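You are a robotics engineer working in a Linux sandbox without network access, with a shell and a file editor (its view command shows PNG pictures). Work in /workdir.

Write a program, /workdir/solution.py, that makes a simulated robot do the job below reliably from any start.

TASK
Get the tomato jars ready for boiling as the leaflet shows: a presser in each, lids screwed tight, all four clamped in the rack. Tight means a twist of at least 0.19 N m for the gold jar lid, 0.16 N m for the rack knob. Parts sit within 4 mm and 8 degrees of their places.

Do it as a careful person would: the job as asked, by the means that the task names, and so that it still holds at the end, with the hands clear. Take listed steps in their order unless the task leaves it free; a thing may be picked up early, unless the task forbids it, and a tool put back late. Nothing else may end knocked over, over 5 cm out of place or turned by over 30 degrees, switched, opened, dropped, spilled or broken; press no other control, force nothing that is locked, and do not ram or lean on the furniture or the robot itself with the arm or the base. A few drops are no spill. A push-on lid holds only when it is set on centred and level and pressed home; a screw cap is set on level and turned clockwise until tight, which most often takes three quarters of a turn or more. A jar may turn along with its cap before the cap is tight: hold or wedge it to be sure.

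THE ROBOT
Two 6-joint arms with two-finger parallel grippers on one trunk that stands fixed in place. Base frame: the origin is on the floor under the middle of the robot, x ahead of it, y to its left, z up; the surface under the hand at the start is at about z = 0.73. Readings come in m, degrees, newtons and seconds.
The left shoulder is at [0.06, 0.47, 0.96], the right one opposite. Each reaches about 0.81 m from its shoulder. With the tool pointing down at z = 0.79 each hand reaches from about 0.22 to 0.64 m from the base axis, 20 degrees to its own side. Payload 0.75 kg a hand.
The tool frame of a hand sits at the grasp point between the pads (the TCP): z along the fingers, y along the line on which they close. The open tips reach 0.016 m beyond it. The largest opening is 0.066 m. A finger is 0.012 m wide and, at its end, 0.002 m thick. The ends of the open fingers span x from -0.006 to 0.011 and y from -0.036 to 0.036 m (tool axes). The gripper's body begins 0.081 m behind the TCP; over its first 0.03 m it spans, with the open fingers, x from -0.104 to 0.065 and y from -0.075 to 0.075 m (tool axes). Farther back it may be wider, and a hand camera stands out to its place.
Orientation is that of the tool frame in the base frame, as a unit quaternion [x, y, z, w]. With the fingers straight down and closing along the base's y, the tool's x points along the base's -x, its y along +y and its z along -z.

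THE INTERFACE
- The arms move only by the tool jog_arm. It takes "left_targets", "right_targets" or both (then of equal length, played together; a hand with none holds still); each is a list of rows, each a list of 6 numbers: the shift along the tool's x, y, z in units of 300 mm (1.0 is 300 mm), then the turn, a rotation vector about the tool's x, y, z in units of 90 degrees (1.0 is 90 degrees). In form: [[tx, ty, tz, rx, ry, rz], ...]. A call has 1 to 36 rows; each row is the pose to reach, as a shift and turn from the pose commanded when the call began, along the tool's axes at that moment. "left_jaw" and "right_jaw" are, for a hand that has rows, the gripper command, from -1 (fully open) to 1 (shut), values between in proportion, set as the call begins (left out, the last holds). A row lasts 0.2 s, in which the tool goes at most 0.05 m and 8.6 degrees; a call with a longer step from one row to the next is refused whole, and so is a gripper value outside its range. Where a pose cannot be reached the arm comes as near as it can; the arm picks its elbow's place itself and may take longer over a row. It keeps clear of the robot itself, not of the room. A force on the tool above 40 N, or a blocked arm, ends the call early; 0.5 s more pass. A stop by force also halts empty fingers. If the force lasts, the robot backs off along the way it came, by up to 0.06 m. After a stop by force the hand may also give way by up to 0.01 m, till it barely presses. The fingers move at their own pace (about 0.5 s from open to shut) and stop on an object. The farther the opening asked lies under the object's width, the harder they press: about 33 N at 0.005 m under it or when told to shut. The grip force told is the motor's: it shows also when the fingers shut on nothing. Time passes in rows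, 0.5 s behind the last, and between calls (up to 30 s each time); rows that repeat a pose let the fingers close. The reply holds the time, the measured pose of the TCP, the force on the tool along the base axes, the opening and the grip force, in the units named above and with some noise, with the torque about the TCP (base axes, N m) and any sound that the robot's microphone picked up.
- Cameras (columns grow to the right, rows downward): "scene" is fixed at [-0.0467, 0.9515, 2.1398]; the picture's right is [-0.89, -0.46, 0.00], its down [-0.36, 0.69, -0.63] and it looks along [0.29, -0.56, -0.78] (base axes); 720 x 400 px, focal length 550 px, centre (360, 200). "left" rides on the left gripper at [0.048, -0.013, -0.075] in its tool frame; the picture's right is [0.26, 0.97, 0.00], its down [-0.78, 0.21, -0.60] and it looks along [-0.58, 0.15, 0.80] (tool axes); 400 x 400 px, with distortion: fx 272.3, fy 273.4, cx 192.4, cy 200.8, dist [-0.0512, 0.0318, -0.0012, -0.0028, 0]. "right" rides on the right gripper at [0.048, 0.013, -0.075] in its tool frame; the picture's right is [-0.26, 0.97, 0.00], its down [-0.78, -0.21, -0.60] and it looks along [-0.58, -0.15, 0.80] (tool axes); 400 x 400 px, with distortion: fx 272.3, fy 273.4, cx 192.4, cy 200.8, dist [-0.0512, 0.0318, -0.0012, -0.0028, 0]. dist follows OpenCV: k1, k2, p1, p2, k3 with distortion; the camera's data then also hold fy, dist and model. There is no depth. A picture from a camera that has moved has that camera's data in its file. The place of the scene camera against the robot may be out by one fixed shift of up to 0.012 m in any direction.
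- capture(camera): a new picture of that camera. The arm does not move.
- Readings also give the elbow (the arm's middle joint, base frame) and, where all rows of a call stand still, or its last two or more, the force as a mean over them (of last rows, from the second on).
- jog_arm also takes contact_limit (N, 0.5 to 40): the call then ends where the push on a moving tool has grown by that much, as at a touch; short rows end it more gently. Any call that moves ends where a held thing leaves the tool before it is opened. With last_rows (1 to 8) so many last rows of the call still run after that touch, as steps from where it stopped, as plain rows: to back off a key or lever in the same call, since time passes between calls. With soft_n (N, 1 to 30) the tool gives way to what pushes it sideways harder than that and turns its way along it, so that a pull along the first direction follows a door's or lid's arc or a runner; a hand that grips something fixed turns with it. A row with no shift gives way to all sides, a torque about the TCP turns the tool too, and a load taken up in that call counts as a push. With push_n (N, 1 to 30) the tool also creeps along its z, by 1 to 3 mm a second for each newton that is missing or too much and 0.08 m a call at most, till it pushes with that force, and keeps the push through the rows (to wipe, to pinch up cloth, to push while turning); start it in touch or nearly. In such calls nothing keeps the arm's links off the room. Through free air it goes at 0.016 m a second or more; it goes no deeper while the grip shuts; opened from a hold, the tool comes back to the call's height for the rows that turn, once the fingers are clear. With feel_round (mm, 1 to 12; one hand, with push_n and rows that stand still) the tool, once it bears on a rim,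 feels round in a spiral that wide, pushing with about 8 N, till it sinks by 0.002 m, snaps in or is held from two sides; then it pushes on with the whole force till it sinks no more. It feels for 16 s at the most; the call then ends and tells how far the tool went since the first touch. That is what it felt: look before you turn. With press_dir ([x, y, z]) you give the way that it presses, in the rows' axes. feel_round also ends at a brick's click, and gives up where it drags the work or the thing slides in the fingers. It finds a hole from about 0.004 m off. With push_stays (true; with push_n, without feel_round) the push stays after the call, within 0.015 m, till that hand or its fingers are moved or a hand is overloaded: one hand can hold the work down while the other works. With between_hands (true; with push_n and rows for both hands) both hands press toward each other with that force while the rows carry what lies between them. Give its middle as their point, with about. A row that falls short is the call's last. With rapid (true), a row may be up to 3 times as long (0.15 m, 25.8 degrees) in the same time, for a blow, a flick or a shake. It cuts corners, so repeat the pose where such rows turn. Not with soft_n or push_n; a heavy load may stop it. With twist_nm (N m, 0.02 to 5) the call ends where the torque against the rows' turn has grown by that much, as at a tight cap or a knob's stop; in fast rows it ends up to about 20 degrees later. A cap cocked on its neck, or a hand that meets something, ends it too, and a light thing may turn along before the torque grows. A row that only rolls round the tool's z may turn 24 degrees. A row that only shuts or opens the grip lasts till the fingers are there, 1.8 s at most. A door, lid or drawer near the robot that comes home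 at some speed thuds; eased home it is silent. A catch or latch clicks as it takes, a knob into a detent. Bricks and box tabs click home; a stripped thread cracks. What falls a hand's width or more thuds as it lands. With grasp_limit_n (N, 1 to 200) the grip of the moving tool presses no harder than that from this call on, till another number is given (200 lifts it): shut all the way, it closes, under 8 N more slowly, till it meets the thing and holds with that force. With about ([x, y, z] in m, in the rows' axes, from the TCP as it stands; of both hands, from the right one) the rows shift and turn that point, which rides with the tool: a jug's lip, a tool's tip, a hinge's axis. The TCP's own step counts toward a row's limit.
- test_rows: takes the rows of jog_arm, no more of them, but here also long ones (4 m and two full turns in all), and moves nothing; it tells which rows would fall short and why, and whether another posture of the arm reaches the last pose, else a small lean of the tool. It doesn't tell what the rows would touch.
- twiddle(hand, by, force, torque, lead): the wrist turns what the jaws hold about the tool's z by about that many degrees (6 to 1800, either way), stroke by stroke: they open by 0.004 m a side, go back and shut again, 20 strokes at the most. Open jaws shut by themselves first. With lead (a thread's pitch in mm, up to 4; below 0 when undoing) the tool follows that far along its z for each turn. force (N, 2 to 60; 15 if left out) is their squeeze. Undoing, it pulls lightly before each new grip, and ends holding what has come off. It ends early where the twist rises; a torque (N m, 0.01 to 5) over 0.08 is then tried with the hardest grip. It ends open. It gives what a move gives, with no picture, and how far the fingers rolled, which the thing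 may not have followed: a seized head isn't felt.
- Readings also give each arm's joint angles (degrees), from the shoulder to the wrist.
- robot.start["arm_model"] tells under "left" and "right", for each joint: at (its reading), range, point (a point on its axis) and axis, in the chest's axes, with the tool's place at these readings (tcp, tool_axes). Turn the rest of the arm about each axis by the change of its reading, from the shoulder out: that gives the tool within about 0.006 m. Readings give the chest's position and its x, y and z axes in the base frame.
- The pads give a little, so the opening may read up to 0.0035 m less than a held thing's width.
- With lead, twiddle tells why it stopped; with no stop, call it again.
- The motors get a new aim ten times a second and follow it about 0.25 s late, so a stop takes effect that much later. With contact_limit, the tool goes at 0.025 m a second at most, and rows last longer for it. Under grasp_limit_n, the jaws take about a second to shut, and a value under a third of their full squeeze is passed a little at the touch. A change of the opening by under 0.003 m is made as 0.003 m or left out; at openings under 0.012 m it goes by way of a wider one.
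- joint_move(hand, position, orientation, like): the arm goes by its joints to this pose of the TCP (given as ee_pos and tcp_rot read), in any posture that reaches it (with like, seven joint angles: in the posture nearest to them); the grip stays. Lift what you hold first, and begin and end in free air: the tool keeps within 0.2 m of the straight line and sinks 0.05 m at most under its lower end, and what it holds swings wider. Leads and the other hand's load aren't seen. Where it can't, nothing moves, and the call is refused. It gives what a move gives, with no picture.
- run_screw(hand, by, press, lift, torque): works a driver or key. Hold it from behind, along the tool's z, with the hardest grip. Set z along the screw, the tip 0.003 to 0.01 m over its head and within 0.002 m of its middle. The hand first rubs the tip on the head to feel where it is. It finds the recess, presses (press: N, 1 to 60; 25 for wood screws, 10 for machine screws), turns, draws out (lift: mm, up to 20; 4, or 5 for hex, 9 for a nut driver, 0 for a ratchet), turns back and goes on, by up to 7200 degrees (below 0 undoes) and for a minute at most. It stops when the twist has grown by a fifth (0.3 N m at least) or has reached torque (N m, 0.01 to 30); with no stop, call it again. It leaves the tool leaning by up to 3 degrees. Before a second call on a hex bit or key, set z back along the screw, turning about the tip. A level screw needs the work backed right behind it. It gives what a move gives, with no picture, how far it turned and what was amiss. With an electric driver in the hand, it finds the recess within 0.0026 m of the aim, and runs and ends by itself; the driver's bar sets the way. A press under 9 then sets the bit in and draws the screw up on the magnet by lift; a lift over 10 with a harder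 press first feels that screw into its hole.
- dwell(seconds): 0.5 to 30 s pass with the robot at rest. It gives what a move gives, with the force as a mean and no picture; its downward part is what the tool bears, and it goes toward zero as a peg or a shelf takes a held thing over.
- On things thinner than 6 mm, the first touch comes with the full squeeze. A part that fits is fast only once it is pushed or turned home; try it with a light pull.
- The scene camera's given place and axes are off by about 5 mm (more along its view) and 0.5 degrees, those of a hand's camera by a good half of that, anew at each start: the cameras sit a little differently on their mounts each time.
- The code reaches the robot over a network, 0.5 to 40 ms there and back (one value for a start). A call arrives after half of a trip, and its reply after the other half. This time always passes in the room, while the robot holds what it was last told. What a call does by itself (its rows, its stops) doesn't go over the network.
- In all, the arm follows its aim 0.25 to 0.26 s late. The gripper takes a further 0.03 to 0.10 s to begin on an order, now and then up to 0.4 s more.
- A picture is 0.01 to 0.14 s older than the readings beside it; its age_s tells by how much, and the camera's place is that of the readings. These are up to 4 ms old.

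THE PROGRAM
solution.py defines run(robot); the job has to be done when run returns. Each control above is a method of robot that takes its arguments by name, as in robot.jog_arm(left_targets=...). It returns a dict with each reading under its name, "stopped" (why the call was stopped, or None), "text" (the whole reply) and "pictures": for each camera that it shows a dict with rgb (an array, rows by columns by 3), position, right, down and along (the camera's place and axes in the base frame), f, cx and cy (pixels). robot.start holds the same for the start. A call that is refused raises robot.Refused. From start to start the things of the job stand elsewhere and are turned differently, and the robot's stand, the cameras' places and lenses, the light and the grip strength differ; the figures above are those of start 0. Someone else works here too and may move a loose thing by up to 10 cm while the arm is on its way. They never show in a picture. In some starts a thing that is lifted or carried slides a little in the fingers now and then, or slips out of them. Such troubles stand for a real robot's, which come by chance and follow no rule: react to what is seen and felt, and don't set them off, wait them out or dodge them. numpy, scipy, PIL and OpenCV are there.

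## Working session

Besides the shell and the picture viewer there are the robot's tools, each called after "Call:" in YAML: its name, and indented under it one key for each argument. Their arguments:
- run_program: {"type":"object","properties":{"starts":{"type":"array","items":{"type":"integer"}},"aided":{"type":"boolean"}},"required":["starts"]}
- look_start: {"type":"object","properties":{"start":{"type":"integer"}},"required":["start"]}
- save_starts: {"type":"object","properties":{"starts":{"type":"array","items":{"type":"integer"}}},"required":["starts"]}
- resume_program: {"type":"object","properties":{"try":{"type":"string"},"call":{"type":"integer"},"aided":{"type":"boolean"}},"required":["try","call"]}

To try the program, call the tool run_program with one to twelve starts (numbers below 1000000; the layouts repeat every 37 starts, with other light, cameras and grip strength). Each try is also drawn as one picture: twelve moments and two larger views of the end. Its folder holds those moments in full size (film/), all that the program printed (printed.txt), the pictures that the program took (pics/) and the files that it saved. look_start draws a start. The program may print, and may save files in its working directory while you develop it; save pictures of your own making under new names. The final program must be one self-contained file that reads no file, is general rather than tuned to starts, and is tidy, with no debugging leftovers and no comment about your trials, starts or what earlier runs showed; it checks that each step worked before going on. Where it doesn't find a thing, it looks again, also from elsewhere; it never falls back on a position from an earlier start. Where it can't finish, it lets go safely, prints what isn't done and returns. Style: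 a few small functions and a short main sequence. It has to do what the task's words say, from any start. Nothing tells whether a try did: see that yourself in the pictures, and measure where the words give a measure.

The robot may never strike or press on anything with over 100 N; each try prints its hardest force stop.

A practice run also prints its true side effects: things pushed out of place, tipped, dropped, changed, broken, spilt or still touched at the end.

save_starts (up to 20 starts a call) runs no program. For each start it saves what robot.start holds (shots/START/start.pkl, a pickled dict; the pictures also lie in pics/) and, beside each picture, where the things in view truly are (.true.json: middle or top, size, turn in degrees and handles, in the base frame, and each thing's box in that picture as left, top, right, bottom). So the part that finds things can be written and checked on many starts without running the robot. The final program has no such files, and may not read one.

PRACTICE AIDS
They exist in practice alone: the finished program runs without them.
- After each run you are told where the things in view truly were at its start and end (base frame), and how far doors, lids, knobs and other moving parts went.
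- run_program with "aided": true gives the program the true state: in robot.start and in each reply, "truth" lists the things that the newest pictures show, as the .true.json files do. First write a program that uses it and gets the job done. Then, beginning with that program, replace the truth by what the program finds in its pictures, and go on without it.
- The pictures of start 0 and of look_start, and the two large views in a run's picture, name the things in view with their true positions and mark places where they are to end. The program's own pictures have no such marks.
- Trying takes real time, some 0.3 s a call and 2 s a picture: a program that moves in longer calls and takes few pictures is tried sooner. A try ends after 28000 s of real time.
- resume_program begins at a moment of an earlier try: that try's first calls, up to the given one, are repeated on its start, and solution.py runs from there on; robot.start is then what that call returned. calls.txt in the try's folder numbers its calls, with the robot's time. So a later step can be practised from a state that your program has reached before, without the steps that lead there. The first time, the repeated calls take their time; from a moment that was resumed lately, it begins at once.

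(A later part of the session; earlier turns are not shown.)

```bash
cd /workdir && ls && wc -l src/*.py && cat src/a_base.py src/b_arm.py
```

```text
build.py
core.py
data.py
dv.py
e1.py
e2.py
e3.py
e4.py
e5.py
e6.py
e7.py
e8.py
e9.py
err.py
err2.py
fing.py
geo.py
kin.py
lg.py
lib0.py
mont.py
mot.py
mot2.py
mot3.py
pics
rackfit.py
runs
shots
solution.py
src
start0
stiff.py
t1.py
t10.py
t11.py
t2.py
t20.py
t3.py
t4.py
t5.py
t6.py
t7.py
t8.py
t9.py
v
   72 src/a_base.py
  177 src/b_arm.py
  104 src/c_view.py
  169 src/d_rack.py
   42 src/dev.py
  154 src/e_things.py
  718 total
import copy
from dataclasses import dataclass

import cv2
import numpy as np
from scipy import ndimage
from scipy.optimize import least_squares
from scipy.spatial import cKDTree
from scipy.spatial.transform import Rotation

TABLE = 0.73
UP = np.array([0.0, 0.0, 1.0])


class Trouble(Exception):
    """A step did not work."""


# ---------------------------------------------------------------- geometry

def unit(v):
    return v / np.linalg.norm(v, axis=-1, keepdims=True)


def turn(degrees):
    """Rotation matrix of a rotation vector in degrees."""
    return cv2.Rodrigues(np.radians(np.asarray(degrees, float)))[0]


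def turn_of(rotation):
    """Rotation vector, in degrees, of a rotation matrix."""
    return np.degrees(Rotation.from_matrix(rotation).as_rotvec())


def pose(position=(0, 0, 0), rotation=np.eye(3)):
    result = np.eye(4)
    result[:3, :3], result[:3, 3] = rotation, position
    return result


def measured_pose(position, axes):
    u, _, vt = np.linalg.svd(np.transpose(axes))
    return pose(position, u @ vt)


def carry(frame, points):
    return np.asarray(points) @ frame[:3, :3].T + frame[:3, 3]


def shifted(frame, shift):
    return pose(frame[:3, 3] + shift, frame[:3, :3])


def difference(a, b):
    """Shift (m) and turn (degrees) that lead from pose b to pose a."""
    return np.r_[a[:3, 3] - b[:3, 3], turn_of(a[:3, :3] @ b[:3, :3].T)]


def pointing(yaw, lean=0.0, side=0.0):
    """Tool axes: fingers down, leaning toward the heading yaw and to its side."""
    return (turn([0, 0, yaw]) @ turn([0, -lean, 0]) @ turn([side, 0, 0])
            @ np.diag([-1.0, 1.0, -1.0]))


def heading(v):
    return np.degrees(np.arctan2(v[1], v[0]))


def apart(a, b):
    return np.hypot(a[0] - b[0], a[1] - b[1])


# ---------------------------------------------------------------- arms

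JOINTS = [0, 1, 3, 4, 5, 6]
WRIST = pose([0, 0, -0.2])
REACH = 0.593
FULL_GAP = 0.066
STICTION = np.array([0.33, 0.72, 0.48, 0.14, 0.16, 0.3])
SLACK = np.array([0.03, 0.08, 0.15, 0.12, 0.08, 0.25])
SAG = np.array([0, 2.1, 2.1, 0, 0, 0])


class Arm:
    """One arm. Poses are true poses: the readings corrected by self.errors."""

    def __init__(self, robot, name):
        self.robot, self.name = robot, name
        model, chest = robot.start["arm_model"][name], robot.start["chest position"]
        self.zero = np.array(model["at"])[JOINTS]
        self.limits = np.array(model["range"])[JOINTS]
        self.pivots = np.array(model["point"])[JOINTS] + chest
        self.axes = unit(np.array(model["axis"])[JOINTS])
        self.tool = measured_pose(np.add(model["tcp"], chest), model["tool_axes"])
        self.given_mount = np.linalg.inv(self.tool) @ camera_pose(robot.start["pictures"][name])
        self.errors, self.frame = np.zeros(15), np.eye(4)
        self.rack_views, self.finger_edges = [], []
        self.side = np.zeros(6)
        self.read(robot.start)
        self.command = self.q + self.sag(self.q)

    def chain(self, q):
        """Read pose of the tool and its Jacobian (m and degrees per degree)."""
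        frame, axes, pivots = np.eye(4), [], []
        for axis, pivot, angle in zip(self.axes, self.pivots, q - self.zero):
            axes.append(frame[:3, :3] @ axis)
            pivots.append(carry(frame, pivot))
            rotation = turn(axis * angle)
            frame = frame @ pose(pivot - rotation @ pivot, rotation)
        frame = frame @ self.tool
        levers = np.radians(np.cross(axes, frame[:3, 3] - pivots))
        return frame, np.c_[levers, axes].T

    def solve(self, goal, q):
        """Joint readings at which the read pose is goal."""
        weights = np.array([300.0] * 3 + [1.0] * 3)
        for _ in range(50):
            frame, jacobian = self.chain(q)
            miss = difference(goal, frame) * weights
            if np.abs(miss).max() < 2e-3:
                return q
            step = np.linalg.lstsq(jacobian * weights[:, None], miss, rcond=1e-4)[0]
            q = q + step * min(1, 15 / np.abs(step).max())
        raise Trouble(f"a pose is out of the {self.name} arm's reach")

    def stand(self, errors):
        middle = np.array([0.3, 0, TABLE])
        tilt = turn([errors[13], errors[14], 0])
        return self.frame @ pose(middle - tilt @ middle + UP * errors[12] / 1000, tilt)

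    def mount(self, errors):
        return pose(self.given_mount[:3, 3] + errors[6:9] / 1000,
                    turn(errors[9:12]) @ self.given_mount[:3, :3])

    def pose_at(self, q, errors):
        return self.stand(errors) @ self.chain(q + errors[:6])[0]

    @property
    def pose(self):
        return self.pose_at(self.q, self.errors)

    @property
    def shoulder(self):
        return carry(self.stand(self.errors), self.pivots[1])

    def joints_for(self, goal, q):
        offsets = self.errors[:6]
        return self.solve(np.linalg.inv(self.stand(self.errors)) @ goal, q + offsets) - offsets

    def reaches(self, goal):
        wrist = (goal @ WRIST)[:3, 3]
        if not 0.22 < np.linalg.norm(wrist - self.shoulder) < REACH:
            return False
        bearing = heading(wrist - self.shoulder)
        roll = (bearing - heading(-goal[:3, 0]) + 180) % 360 - 180
        mirror = self.axes[0, 2]
        try:
            q = self.joints_for(goal, np.array([mirror * bearing, 10, 90, 0, 70, mirror * roll]))
        except Trouble:
            return False
        return np.all(q > self.limits[:, 0] + 4) and np.all(q < self.limits[:, 1] - 4)

    def sag(self, q):
        frame, jacobian = self.chain(q)
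        wrist_rise = jacobian[2] + np.radians(np.cross(jacobian[3:].T, -0.2 * frame[:3, 2]))[:, 2]
        return SAG * np.degrees(wrist_rise)

    def read(self, reply):
        """Take the joint readings, refined by the finer reading of the tool's position."""
        q = np.array(reply[self.name + "_joint angles"])[JOINTS]
        frame, jacobian = self.chain(q)
        levers, miss = jacobian[:3], reply[self.name + "_ee_pos"] - frame[:3, 3]
        self.q = q + levers.T @ np.linalg.solve(levers @ levers.T + 4e-6 * np.eye(3), miss)
        self.reply, self.gap = reply, reply[self.name + "_finger_gap"]

    def jog(self, rows, gap=None, **options):
        options[self.name + "_targets"] = np.asarray(rows, float).tolist()
        if gap is not None:
            options[self.name + "_jaw"] = float(np.clip(1 - 2 * gap / FULL_GAP, -1, 1))
        self.read(self.robot.jog_arm(**options))
        return self.reply["stopped"]

    def send(self, commands, **options):
        """Play joint commands as rows; tell why the arm stopped, if it did."""
        for first in range(0, len(commands), 36):
            origin = np.linalg.inv(self.chain(self.command)[0])
            steps = [origin @ self.chain(c)[0] for c in commands[first:first + 36]]
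            self.command = commands[first:first + 36][-1]
            stopped = self.jog([np.r_[s[:3, 3] / 0.3, turn_of(s[:3, :3]) / 90] for s in steps], **options)
            if stopped:
                return stopped
        return None

    def path(self, goal, speed):
        """Joint readings along a way on which the wrist goes straight, eased at both ends."""
        start, change = self.pose @ WRIST, difference(goal @ WRIST, self.pose @ WRIST)
        way = max(np.linalg.norm(change[:3]), np.linalg.norm(difference(goal, self.pose)[:3]))
        count = int(1.5 * max(way / speed, np.linalg.norm(change[3:]) / 6)) + 2
        joints = [self.q]
        for share in np.arange(1, count + 1) / count:
            part = change * share ** 2 * (3 - 2 * share)
            wrist = pose(start[:3, 3] + part[:3], turn(part[3:]) @ start[:3, :3])
            joints.append(self.joints_for(wrist @ np.linalg.inv(WRIST), joints[-1]))
        return np.array(joints)

    def follow(self, joints, **options):
        """Go along joint readings, leading each joint by its friction and its sag."""
        moving = np.ptp(joints, axis=0) > SLACK
        side, commands = self.side, []
        for last, q in zip(joints, joints[1:]):
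            side = np.where(moving & (np.abs(q - last) > 0.005), np.sign(q - last), side)
            commands.append(q + self.sag(q) + side * STICTION * np.where(moving, 1, 0.7))
        stopped = self.send(commands + commands[-1:], **options)
        self.side = side
        self.command = self.command + (self.q - joints[-1]) * moving
        return stopped

    def glide(self, goal, speed=0.03, **options):
        return self.follow(self.path(goal, speed), **options)

    def nudge(self, shift):
        """A small level shift by the waist and the wrist alone, which stick the least."""
        levers = self.chain(self.q)[1][:2] * [1, 0, 0, 0.5, 1, 0]
        change = np.linalg.lstsq(levers, shift[:2], rcond=None)[0] * [1, 0, 0, 0.5, 1, 0]
        return self.follow(np.linspace(self.q, self.q + change, 4))

    def move(self, goal, within=0.003, **options):
        """Glide to goal and trim until the tool is within that level distance of it."""
        stopped = self.glide(goal, **options)
        for _ in range(6):
            if stopped:
                raise Trouble(f"the {self.name} arm was stopped: {stopped}")
            miss = difference(goal, self.pose)
            level, slack = np.hypot(*miss[:2]), max(within, 0.0025)
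            if level > 1.5 * slack or abs(miss[2]) > slack or np.linalg.norm(miss[3:]) > 500 * slack:
                stopped = self.glide(goal, speed=0.004 + level / 2)
            elif level > within:
                stopped = self.nudge(miss[:3])
            else:
                return

    def grip(self, gap, rows=3, **options):
        self.jog(np.zeros((rows, 6)), gap, **options)
        return self.gap

    def look(self):
        return View(self, self.robot.capture(camera=self.name)["pictures"][self.name])
```

```bash
cd /workdir && cat src/c_view.py src/d_rack.py
```

```text
# ---------------------------------------------------------------- pictures

# Edges of a finger that stand out against the scene (mm, tool axes, y outward from the pad).
FINGER_EDGES = np.array([[[7.87, 1.0, 19.8], [13.99, 13.11, -9.38]],
                         [[-6.0, 1.3, 2.1], [-15.29, 3.9, -23.91]],
                         [[1.0, 0.0, 16.0], [6.6, 0.0, 16.0]]])
FINGER_HULL = np.array([[x, y, z] for z, xs, ys in ((16.5, (-2.5, 10), (-0.5, 3)),
                                                    (-10, (-11.5, 15), (1, 14.5)),
                                                    (-30, (-19, 20), (3, 22)),
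                                                    (-48, (-27, 27), (6, 29)))
                        for x in xs for y in ys])
COLOUR_AXES = np.array([[0.33, 0.33, 0.33], [1, -1, 0], [0.5, 0.5, -1]])


def camera_pose(picture):
    return measured_pose(picture["position"], [picture["right"], picture["down"], picture["along"]])


def on_finger(points, gap, side):
    return (np.asarray(points) / 1000 + [0, gap / 2, 0]) * [1, side, 1]


class View:
    """A picture of a hand's camera, with the means to measure in it."""

    def __init__(self, arm, picture):
        self.arm, self.gap, self.rgb = arm, arm.gap, picture["rgb"]
        self.matrix = np.array([[picture["f"], 0, picture["cx"]],
                                [0, picture.get("fy", picture["f"]), picture["cy"]], [0, 0, 1]])
        self.dist = np.array(picture.get("dist", np.zeros(5)), float)
        self.colours = cv2.GaussianBlur(np.float32(self.rgb @ COLOUR_AXES.T), (0, 0), 0.7)
        self.q = arm.solve(camera_pose(picture) @ np.linalg.inv(arm.given_mount), arm.q)
        self.place()

    def place(self):
        self.tool = self.arm.pose_at(self.q, self.arm.errors)
        self.camera = self.tool @ self.arm.mount(self.arm.errors)
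        self.free = np.ones(self.rgb.shape[:2], np.uint8)
        for side in (-1, 1):
            outline = self.pixels(carry(self.tool, on_finger(FINGER_HULL, self.gap, side)))
            cv2.fillConvexPoly(self.free, cv2.convexHull(np.int32(outline)), 0)
        self.free = cv2.erode(self.free, np.ones((7, 7), np.uint8), borderValue=0)

    def pixels(self, points, camera=None):
        camera = self.camera if camera is None else camera
        local = (points - camera[:3, 3]) @ camera[:3, :3]
        depth = np.maximum(local[..., 2], 1e-4)
        x, y = local[..., 0] / depth, local[..., 1] / depth
        r2 = np.minimum(x * x + y * y, 2)
        k1, k2, p1, p2, k3 = self.dist
        scale = 1 + r2 * (k1 + r2 * (k2 + r2 * k3))
        bent = np.stack([x * scale + 2 * p1 * x * y + p2 * (r2 + 2 * x * x),
                         y * scale + 2 * p2 * x * y + p1 * (r2 + 2 * y * y)], -1)
        return bent * np.diag(self.matrix)[:2] + self.matrix[:2, 2]

    def rays(self, pixels, camera=None):
        camera = self.camera if camera is None else camera
        flat = cv2.undistortPoints(np.reshape(pixels, (-1, 1, 2)).astype(float), self.matrix, self.dist)
        return np.c_[flat[:, 0], np.ones(len(flat))] @ camera[:3, :3].T

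    def at_height(self, pixels, z, camera=None):
        eye, rays = (self.camera if camera is None else camera)[:3, 3], self.rays(pixels, camera)
        return eye + rays * ((z - eye[2]) / rays[:, 2:])

    def sample(self, image, pixels, smooth=cv2.INTER_LINEAR):
        grid = np.clip(pixels, -9, 999).astype(np.float32)
        return cv2.remap(image, grid[..., 0], grid[..., 1], smooth)

    def sees(self, pixels):
        return self.sample(self.free, np.reshape(pixels, (1, -1, 2)), cv2.INTER_NEAREST)[0] > 0


def brightening(view, pixels, normals, reach):
    """Where the picture brightens most along each normal, and by how much."""
    steps = np.arange(-reach - 1, reach + 1.1, 0.5)
    grey = cv2.GaussianBlur(view.rgb.mean(2).astype(np.float32), (0, 0), 0.7)
    profiles = view.sample(grey, pixels[:, None] + steps[:, None] * normals[:, None], cv2.INTER_CUBIC)
    slope = profiles[:, 2:] - profiles[:, :-2]
    best, each = slope[:, 1:-1].argmax(1) + 1, np.arange(len(slope))
    a, b, c = slope[each, best - 1], slope[each, best], slope[each, best + 1]
    offset = steps[best + 1] + np.clip(0.25 * (a - c) / np.minimum(a - 2 * b + c, -1e-6), -0.5, 0.5)
    return pixels + offset[:, None] * normals, b


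def normals_of(curve):
    return unit(np.gradient(curve, axis=0)[:, ::-1] * [1, -1])


def finger_edges(view, reach):
    """Points on the fingers' edges, with where the picture shows them."""
    mount, found = view.arm.mount(view.arm.errors), []
    for side in (-1, 1):
        middle = view.pixels(on_finger([0, 8, -5], view.gap, side), mount)
        for (first, last), count in zip(FINGER_EDGES, (8, 8, 3)):
            points = on_finger(np.linspace(first, last, count), view.gap, side)
            pixels = view.pixels(points, mount)
            normals = normals_of(pixels)
            normals *= np.sign(np.sum((pixels - middle) * normals, 1))[:, None]
            seen, contrast = brightening(view, pixels, normals, reach)
            keep = (contrast > 8) & (np.abs(seen - 200) < 195 - reach).all(1)
            found.append(np.c_[points, seen, normals][keep])
    return np.concatenate(found)


# ---------------------------------------------------------------- the rack as a gauge

RACK_FLOOR = TABLE + 0.008
RACK_RADIUS = 0.102
HOLE_PITCH = 0.016
HOLES = np.array([(i, j) for i in range(-5, 6) for j in range(-5, 6) if 0 < i * i + j * j <= 29])
ERROR_SPREAD = np.array([1.5, 0.7, 0.7, 4, 2, 4] + [3] * 3 + [0.35] * 3 + [5, 0.6, 0.6])


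def dark_dots(view, middle, half, step=0.0006):
    """Small dark spots at the height of the rack's floor."""
    line = np.arange(-half, half, step)
    xs, ys = np.meshgrid(middle[0] + line, middle[1] + line, indexing="ij")
    pixels = view.pixels(np.stack([xs, ys, np.full_like(xs, RACK_FLOOR)], -1))
    shade = np.log(np.abs(view.sample(view.rgb.mean(2).astype(np.float32), pixels, cv2.INTER_CUBIC)) + 10)
    width = 0.0014 / step
    xx, yy, xy = (ndimage.gaussian_filter(shade, width, order) * width ** 2
                  for order in ((2, 0), (0, 2), (1, 1)))
    both, weaker = xx + yy, (xx + yy) / 2 - np.hypot((xx - yy) / 2, xy)
    peaks = (both == ndimage.maximum_filter(both, 5)) & (weaker > 0.018)
    peaks &= view.sample(view.free, pixels, cv2.INTER_NEAREST) > 0
    i, j = np.nonzero(peaks[1:-1, 1:-1]) + np.ones((2, 1), int)
    di, dj = ((a - c) / (2 * np.minimum(a - 2 * both[i, j] + c, -1e-9))
              for a, c in ((both[i - 1, j], both[i + 1, j]), (both[i, j - 1], both[i, j + 1])))
    return np.c_[xs[i, j] + di * step, ys[i, j] + dj * step]


def grow_grid(dots, seed, first_step):
    """Number the dots that form a square grid around the seed."""
    across = np.array([-first_step[1], first_step[0]])
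    mapping = np.linalg.inv(np.vstack([np.c_[first_step, across, dots[seed]], [0, 0, 1]]))
    for radius in (1.5, 2.3, 3.2, 4.5, 6, 8, 11, 11):
        nodes = cv2.perspectiveTransform(dots[None], mapping)[0]
        off = np.linalg.norm(nodes - nodes.round(), axis=1)
        near = (off < (0.22 if radius < 3 else 0.12)) & (np.linalg.norm(nodes, axis=1) < radius)
        if near.sum() < 5 or np.linalg.matrix_rank(nodes[near].round() - nodes[near][0].round()) < 2:
            return None
        if near.sum() < 16:
            affine = np.linalg.lstsq(np.c_[dots[near], np.ones(near.sum())], nodes[near].round(), rcond=None)[0]
            mapping = np.vstack([affine.T, [0, 0, 1]])
        else:
            mapping = cv2.findHomography(dots[near], nodes[near].round())[0]
    near &= off < 0.07
    return dots[near], nodes[near].round()


def hole_grid(dots):
    """The largest grid of dots with the pitch of the rack's holes."""
    best = np.zeros((0, 2)), np.zeros((0, 2))
    if len(dots) < 12:
        return best
    distances, neighbours = cKDTree(dots).query(dots, 5)
    for seed in np.argsort(np.abs(distances[:, 1:] - HOLE_PITCH).max(1))[:10]:
        grid = grow_grid(dots, seed, dots[neighbours[seed, 1]] - dots[seed])
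        if grid and len(grid[0]) > len(best[0]):
            best = grid
    return best


def rack_frame(x, y, yaw):
    return pose([x, y, RACK_FLOOR], turn([0, 0, yaw]))


def sight_rack(view, middle, half=0.15):
    """The camera's pose over the rack by the holes in its floor, and whether the
    holes seen leave no doubt about which is the middle one."""
    dots, nodes = hole_grid(dark_dots(view, middle, half))
    if len(dots) < 22:
        return None, False
    shifts = np.array([(i, j) for i in range(-6, 7) for j in range(-6, 7)])
    squares = np.sum((nodes - shifts[:, None]) ** 2, 2)
    inside = (squares > 0) & (squares <= 29)
    counts = inside.sum(1)
    best, second = np.argsort(-counts)[:2]
    sure = counts[best] - counts[second] >= 2
    if not sure:
        centre = cv2.perspectiveTransform(np.array([[middle[:2]]]), cv2.findHomography(dots, nodes)[0])[0]
        best = np.argmin(np.linalg.norm(shifts - centre, axis=1) + 9 * (counts < counts.max() - 1))
    holes = np.c_[(nodes - shifts[best]) * HOLE_PITCH, np.zeros(len(nodes))][inside[best]]
    pixels = view.pixels(np.c_[dots, np.full(len(dots), RACK_FLOOR)])[inside[best]]
    _, angles, shift = cv2.solvePnP(holes, pixels, view.matrix, view.dist)
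    over = np.linalg.inv(pose(shift[:, 0], turn(np.degrees(angles[:, 0]))))
    quarter = np.round(heading((view.camera @ np.linalg.inv(over))[:3, 0]) / 90)
    return pose(rotation=turn([0, 0, 90 * quarter])) @ over, sure


def calibrate(arm):
    """Fit the arm's errors to all its views of the rack and of its own fingers.
    Each group in arm.rack_views saw the rack standing still; returns the last group's rack."""
    def misfit(x):
        errors, mount, parts = x[:15], arm.mount(x[:15]), [x[:15] / ERROR_SPREAD]
        for group, place in zip(arm.rack_views, x[15:].reshape(-1, 3)):
            rack = rack_frame(place[0] / 1000, place[1] / 1000, place[2])
            for view, over in group:
                miss = difference(arm.pose_at(view.q, errors) @ mount @ np.linalg.inv(over), rack)
                miss[5] = (miss[5] + 45) % 90 - 45
                parts.append(miss / [2e-4, 2e-4, 3e-4, 0.08, 0.08, 0.05])
        for view, edges in arm.finger_edges:
            parts.append(np.sum((view.pixels(edges[:, :3], mount) - edges[:, 3:5]) * edges[:, 5:], 1) / 0.25)
        return np.concatenate(parts)

    racks = [group[-1][0].camera @ np.linalg.inv(group[-1][1]) for group in arm.rack_views]
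    x = np.r_[arm.errors, np.ravel([[*r[:2, 3] * 1000, heading(r[:3, 0])] for r in racks])]
    x = least_squares(misfit, x, loss="soft_l1", f_scale=2, x_scale="jac", max_nfev=25).x
    arm.errors = x[:15]
    return rack_frame(x[-3] / 1000, x[-2] / 1000, x[-1]) if racks else None


def calibrate_on_fingers(arm, views):
    """Find how the camera sits on the hand, from the fingers in the mean of some views."""
    blend = copy.copy(views[0])
    blend.rgb = np.mean([view.rgb for view in views], 0)
    for reach in (24, 12, 6, 3, 2):
        arm.finger_edges = [(blend, finger_edges(blend, reach))]
        calibrate(arm)
    for view in views:
        view.place()


def viewpoint(arm, target, rotation, distance, row=135):
    """Tool pose that shows target at that distance, between the open fingers."""
    mount = arm.mount(arm.errors)
    ray = unit(np.array([0.0, (row - 200) / 272, 1.0]))
    sight = unit(mount[:3, :3] @ ray * [1, 0, 1])
    return pose(target - rotation @ (mount[:3, 3] * [1, 0, 1] + sight * distance), rotation)


def reachable_viewpoint(arm, target, swing=0, lean=0, side=0, distance=0.27, lowest=0.92):
    """A viewpoint near the one asked for that the arm can take, clear of everything."""
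    bearing = heading(target - arm.shoulder)
    for more in range(0, 60, 5):
        rotation = pointing(bearing + swing * (1 - more / 90), lean + more, side)
        for back in np.arange(0, 0.3, 0.01):
            goal = viewpoint(arm, target, rotation, distance + back)
            if goal[2, 3] > lowest:
                break
        if arm.reaches(goal):
            return goal
    raise Trouble(f"the {arm.name} arm cannot look there")


def gauge_rack(arm, middle, angles):
    """View the bare rack from several angles, calibrate the arm on it and return its frame."""
    group, views = [], []
    for swing, lean, side in angles:
        arm.move(reachable_viewpoint(arm, middle, swing, lean, side), within=0.02)
        views.append(arm.look())
        over, sure = sight_rack(views[-1], middle)
        if sure:
            group.append((views[-1], over))
            middle = (views[-1].camera @ np.linalg.inv(over))[:3, 3]
    if len(group) < min(3, len(angles)):
        raise Trouble("the rack could not be measured")
    arm.rack_views.append(group)
    if not arm.finger_edges:
        calibrate_on_fingers(arm, views)
    return calibrate(arm)




def agree(arms, racks):
    """Turn each arm's frame about its waist so that both see the rack at the same place."""
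    levers = [np.cross(UP, rack[:3, 3] - arm.shoulder)[:2] for arm, rack in zip(arms, racks)]
    angles = np.linalg.solve(np.c_[levers[0], -levers[1]], (racks[1] - racks[0])[:2, 3])
    for arm, angle in zip(arms, angles):
        rotation = turn(UP * np.degrees(angle))
        arm.frame = pose(arm.shoulder - rotation @ arm.shoulder, rotation) @ arm.frame
    return np.degrees(angles)
```

```bash
cd /workdir && cat src/e_things.py src/dev.py build.py
```

```text
# ---------------------------------------------------------------- the loose things

@dataclass(frozen=True)
class Kind:
    """A kind of round thing. Heights count from its foot, along its axis."""
    name: str
    radius: float
    height: float
    drum: tuple         # radius, bottom and top of the cylinder that makes its outline
    rings: tuple        # radius and height of further circles that show on it
    colour: tuple       # log red/green, log blue/green and log green, against the table's
    spread: tuple
    width: float        # of the part that is gripped
    grip_height: float  # of the middle of the grip
    grip_depth: float   # of that point along the fingers
    opening: float


JAR = Kind("jar", 0.0285, 0.082, (0.026, 0.003, 0.06), ((0.026, 0.06),),
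           (0.95, -0.25, -1.1), (0.3, 0.35, 0.9), 0.057, 0.055, 0.009, FULL_GAP)
PRESSER = Kind("presser", 0.02, 0.017, (0.02, 0, 0.003), (),
               (0.13, 0.065, 0.25), (0.08, 0.08, 0.4), 0.012, 0.0115, 0.0105, 0.028)
LID = Kind("lid", 0.028, 0.012, (0.028, 0, 0.0115), (),
           (0.32, -0.8, -0.4), (0.2, 0.35, 1.0), 0.056, 0.007, 0.0105, FULL_GAP)
PLATE = Kind("clamp plate", 0.058, 0.021, (0.058, 0, 0.003), ((0.0045, 0.021),),
             (0.13, 0.09, -0.05), (0.08, 0.08, 0.5), 0.024, 0.013, 0.009, 0.044)
KNOB = Kind("knob", 0.018, 0.02, (0.0176, 0.004, 0.02), ((0.0176, 0.02), (0.0041, 0.02)),
            (0.13, 0.11, -1.0), (0.11, 0.14, 0.7), 0.035, 0.012, 0.009, 0.052)

CELL = 0.002
MAP = np.stack(np.meshgrid(np.arange(0.15, 0.82, CELL), np.arange(-0.62, 0.62, CELL), indexing="ij"), -1)


def ring(count):
    angles = np.linspace(0, 2 * np.pi, count, endpoint=False)
    return np.c_[np.cos(angles), np.sin(angles), np.zeros(count)]


def tones(view):
    red, green, blue = np.log(cv2.GaussianBlur(view.rgb.astype(np.float32), (0, 0), 1) + 4).transpose(2, 0, 1)
    return np.dstack([red - green, blue - green, green])


def table_tone(views):
    seen = np.concatenate([tones(view)[view.free > 0] for view in views])
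    return np.median(seen[(seen[:, 0] < -0.03) & (seen[:, 2] > 4.3)], 0)


def likeness(view, kind):
    """How well each pixel's colour suits that kind, from 0 to 1."""
    squares = np.sum(((tones(view) - view.arm.table_tone - kind.colour) / kind.spread) ** 2, 2)
    return (1 / (1 + squares ** 3)).astype(np.float32)


def disc(radius):
    line = np.arange(-int(radius / CELL), int(radius / CELL) + 1) * CELL
    return (np.hypot(line, line[:, None]) <= radius).astype(np.float32)


def standing_out(view, kind):
    """For each place on the map: how much a disc of that kind's size and colour stands out
    from its surroundings there, and how well the view shows the place."""
    radius, bottom, top = kind.drum
    like, scores, shown = likeness(view, kind), [], 1
    inner, middle, outer = disc(0.85 * radius), disc(radius + 0.004), disc(radius + 0.012)
    for height in {top} if top - bottom < 0.03 else {bottom, top}:
        pixels = view.pixels(np.dstack([MAP, np.full(MAP.shape[:2], TABLE + 0.005 + height)]))
        free = view.sample(view.free, pixels, cv2.INTER_NEAREST).astype(np.float32)
        both = np.dstack([view.sample(like, pixels) * free, free])
        inside = cv2.filter2D(both, -1, inner)
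        around = cv2.filter2D(both, -1, outer) - cv2.filter2D(both, -1, middle)
        scores.append(inside[..., 0] / (inside[..., 1] + 1) - around[..., 0] / (np.abs(around[..., 1]) + 1))
        shown = np.minimum(shown, (inside[..., 1] + around[..., 1]) / (inner.sum() + outer.sum() - middle.sum()))
    steep = unit(view.camera[:3, 3] - np.dstack([MAP, np.full(MAP.shape[:2], TABLE)]))[..., 2]
    return np.mean(scores, 0), np.clip(2.5 * shown - 1.5, 0, 1) * np.clip(3 * steep - 1.5, 0, 1)


def candidates(views, kind, least=0.4):
    """Places where the views show something like that kind, the likeliest first."""
    scores, weights = np.array([standing_out(view, kind) for view in views]).swapaxes(0, 1)
    merged = (scores * weights).sum(0) / (weights.sum(0) + 0.1)
    merged = cv2.GaussianBlur(merged, (0, 0), 1.5)
    places = []
    while merged.max() > least:
        best = MAP[np.unravel_index(merged.argmax(), merged.shape)]
        places.append(np.array([*best, TABLE + 0.005, merged.max()]))
        merged[np.linalg.norm(MAP - best, axis=2) < 1.8 * kind.radius] = 0
    return places


def contour(kind, place, view):
    """Points on the thing's visible edges, and the edges' directions, in its own axes."""
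    radius, bottom, top = kind.drum
    eye = carry(np.linalg.inv(place), view.camera[:3, 3])
    spokes = ring(60)
    points = [spokes * radius + np.where(spokes @ eye > radius, bottom, top)[:, None] * UP]
    tangents = [np.cross(UP, spokes)]
    if np.hypot(*eye[:2]) > 1.5 * radius:
        heights = np.arange(bottom + 0.004, top - 0.002, 0.004)[:, None] * UP
        for side in (-1, 1):
            angle = heading(eye) + side * np.degrees(np.arccos(radius / np.hypot(*eye[:2])))
            points.append(turn(UP * angle)[:, 0] * radius + heights)
            tangents.append(np.tile(side * UP, (len(heights), 1)))
    for size, height in kind.rings:
        spokes = ring(40 if size > 0.01 else 24)
        points.append(spokes * size + height * UP)
        tangents.append(np.cross(UP, spokes))
    return np.concatenate(points), np.concatenate(tangents)


def edges(view, kind, place, reach):
    """Points of the contour, their normals in the picture, the strongest change of colour
    within reach pixels of each, and its strength."""
    points, tangents = contour(kind, place, view)
    pixels = view.pixels(carry(place, points))
    normals = unit((view.pixels(carry(place, points + 1e-4 * tangents)) - pixels)[:, ::-1] * [1, -1])
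    free = view.sees(pixels + reach * normals) & view.sees(pixels - reach * normals)
    steps = np.arange(-reach - 1.5, reach + 1.6, 0.5)
    profiles = view.sample(view.colours, pixels[:, None] + steps[:, None] * normals[:, None], cv2.INTER_CUBIC)
    slope = np.linalg.norm(profiles[:, 4:] - profiles[:, :-4], axis=2)
    best = (np.sqrt(slope) * np.exp(-0.3 * (steps[2:-2] / reach) ** 2))[:, 1:-1].argmax(1) + 1
    a, b, c = (slope[np.arange(len(slope)), best + k] for k in (-1, 0, 1))
    offset = steps[best + 2] + np.clip(0.25 * (a - c) / np.minimum(a - 2 * b + c, -1e-6), -0.5, 0.5)
    return points[free], normals[free], (pixels + offset[:, None] * normals)[free], b[free]


def fit(kind, views, guess, spread, axes=np.eye(3), reaches=(10, 7, 4, 2, 2)):
    """Fit a thing's pose to its edges in the views. spread tells how far the guess may be off:
    three shifts (mm) and two turns (degrees) about the grip's middle, in the given axes.
    Returns the pose and the share of the contour that the pictures bear out."""
    middle = carry(guess, UP * kind.grip_height)

    def placed(x):
        rotation = turn(axes @ [x[3], x[4], 0])
        return pose(middle - rotation @ middle + axes @ x[:3] / 1000, rotation) @ guess

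    def misses(x):
        return np.concatenate([np.sum((view.pixels(carry(placed(x), points)) - seen) * normals, 1) + x[5]
                               for view, (points, normals, seen, _) in zip(views, found)])

    x = np.zeros(6)
    for reach in reaches:
        found = [edges(view, kind, placed(x), reach) for view in views]
        strength = np.concatenate([each[3] for each in found])
        weights = np.clip(strength / 20, 0, 1)
        for _ in range(4):
            miss = misses(x)
            trust = weights / (1 + (miss / (0.25 * reach)) ** 2) / max(0.7, 0.3 * reach) ** 2
            slopes = np.array([misses(x + 0.01 * step) - miss for step in np.eye(6)]) / 0.01
            prior = 1 / np.r_[spread, 0.1] ** 2
            x = x - np.linalg.solve(slopes * trust @ slopes.T + np.diag(prior), slopes * trust @ miss + prior * x)
    return placed(x), np.sum((np.abs(misses(x)) < 1) & (strength > 8)) / max(len(strength), 25 * len(views))
# ======== dev harness
import pickle, time, traceback
np.set_printoptions(precision=2, suppress=True, linewidth=200)
def pack(r):
    r = dict(r); r['pictures'] = {k: dict(p, rgb=cv2.imencode('.png', p['rgb'])[1]) for k, p in r.get('pictures', {}).items()}; return r
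def unpack(r):
    r = dict(r); r['pictures'] = {k: dict(p, rgb=cv2.imdecode(p['rgb'], 1)) for k, p in r.get('pictures', {}).items()}; return r
class TapeEnd(BaseException): pass
class Tape:
    """Logs all calls; replays the first `upto` calls of an earlier log."""
    def __init__(s, robot, replay=None, upto=10**9):
        s.live = robot; s.log = []; s.old = []
        if replay:
            s.old = pickle.load(open(f'/workdir/runs/{replay}/log.pkl', 'rb'))[:upto + 1]
            s.start = unpack(s.old[0][2])
        else: s.start = robot.start
        s.log.append(('start', {}, pack(s.start)))
        s.Refused = robot.Refused if robot else type('Refused', (Exception,), {})
        s.last = s.start; s.truth = s.start.get('truth')
    def __getattr__(s, name):
        def call(**kw):
            n = len(s.log)
            if n < len(s.old):
                if s.old[n][0] != name: raise TapeEnd(f'replay differs at {n}: {s.old[n][0]} / {name}')
                r = unpack(s.old[n][2]); s.log.append(s.old[n])
            else:
                if s.live is None: raise TapeEnd('end')
                r = getattr(s.live, name)(**kw); s.log.append((name, kw, pack(r)))
            s.last = r
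            if r.get('pictures') and 'truth' in r: s.truth = r['truth']
            return r
        return call
    @property
    def n(s): return len(s.log) - 1
    def save(s):
        if s.live is not None: pickle.dump(s.log, open('log.pkl', 'wb'))
def truths(tape, name): return [t for t in tape.truth if t['name'] == name]
def run(robot):
    tape = Tape(robot, *REPLAY)
    try: main(tape)
    except (Exception, TapeEnd): traceback.print_exc(file=__import__('sys').stdout)
    finally: tape.save()
import sys,glob
# build.py experiment.py [run upto]
core=''.join(open(f).read() for f in sorted(glob.glob('/workdir/src/[a-z]_*.py')))
open('/workdir/core.py','w').write(core+'REPLAY=()\n'+open('/workdir/src/dev.py').read())
if len(sys.argv)>1:
    rep=(sys.argv[2],int(sys.argv[3])) if len(sys.argv)>2 else ()
    open('/workdir/solution.py','w').write(core+f'REPLAY={rep!r}\n'+open('/workdir/src/dev.py').read()+open(sys.argv[1]).read())
```

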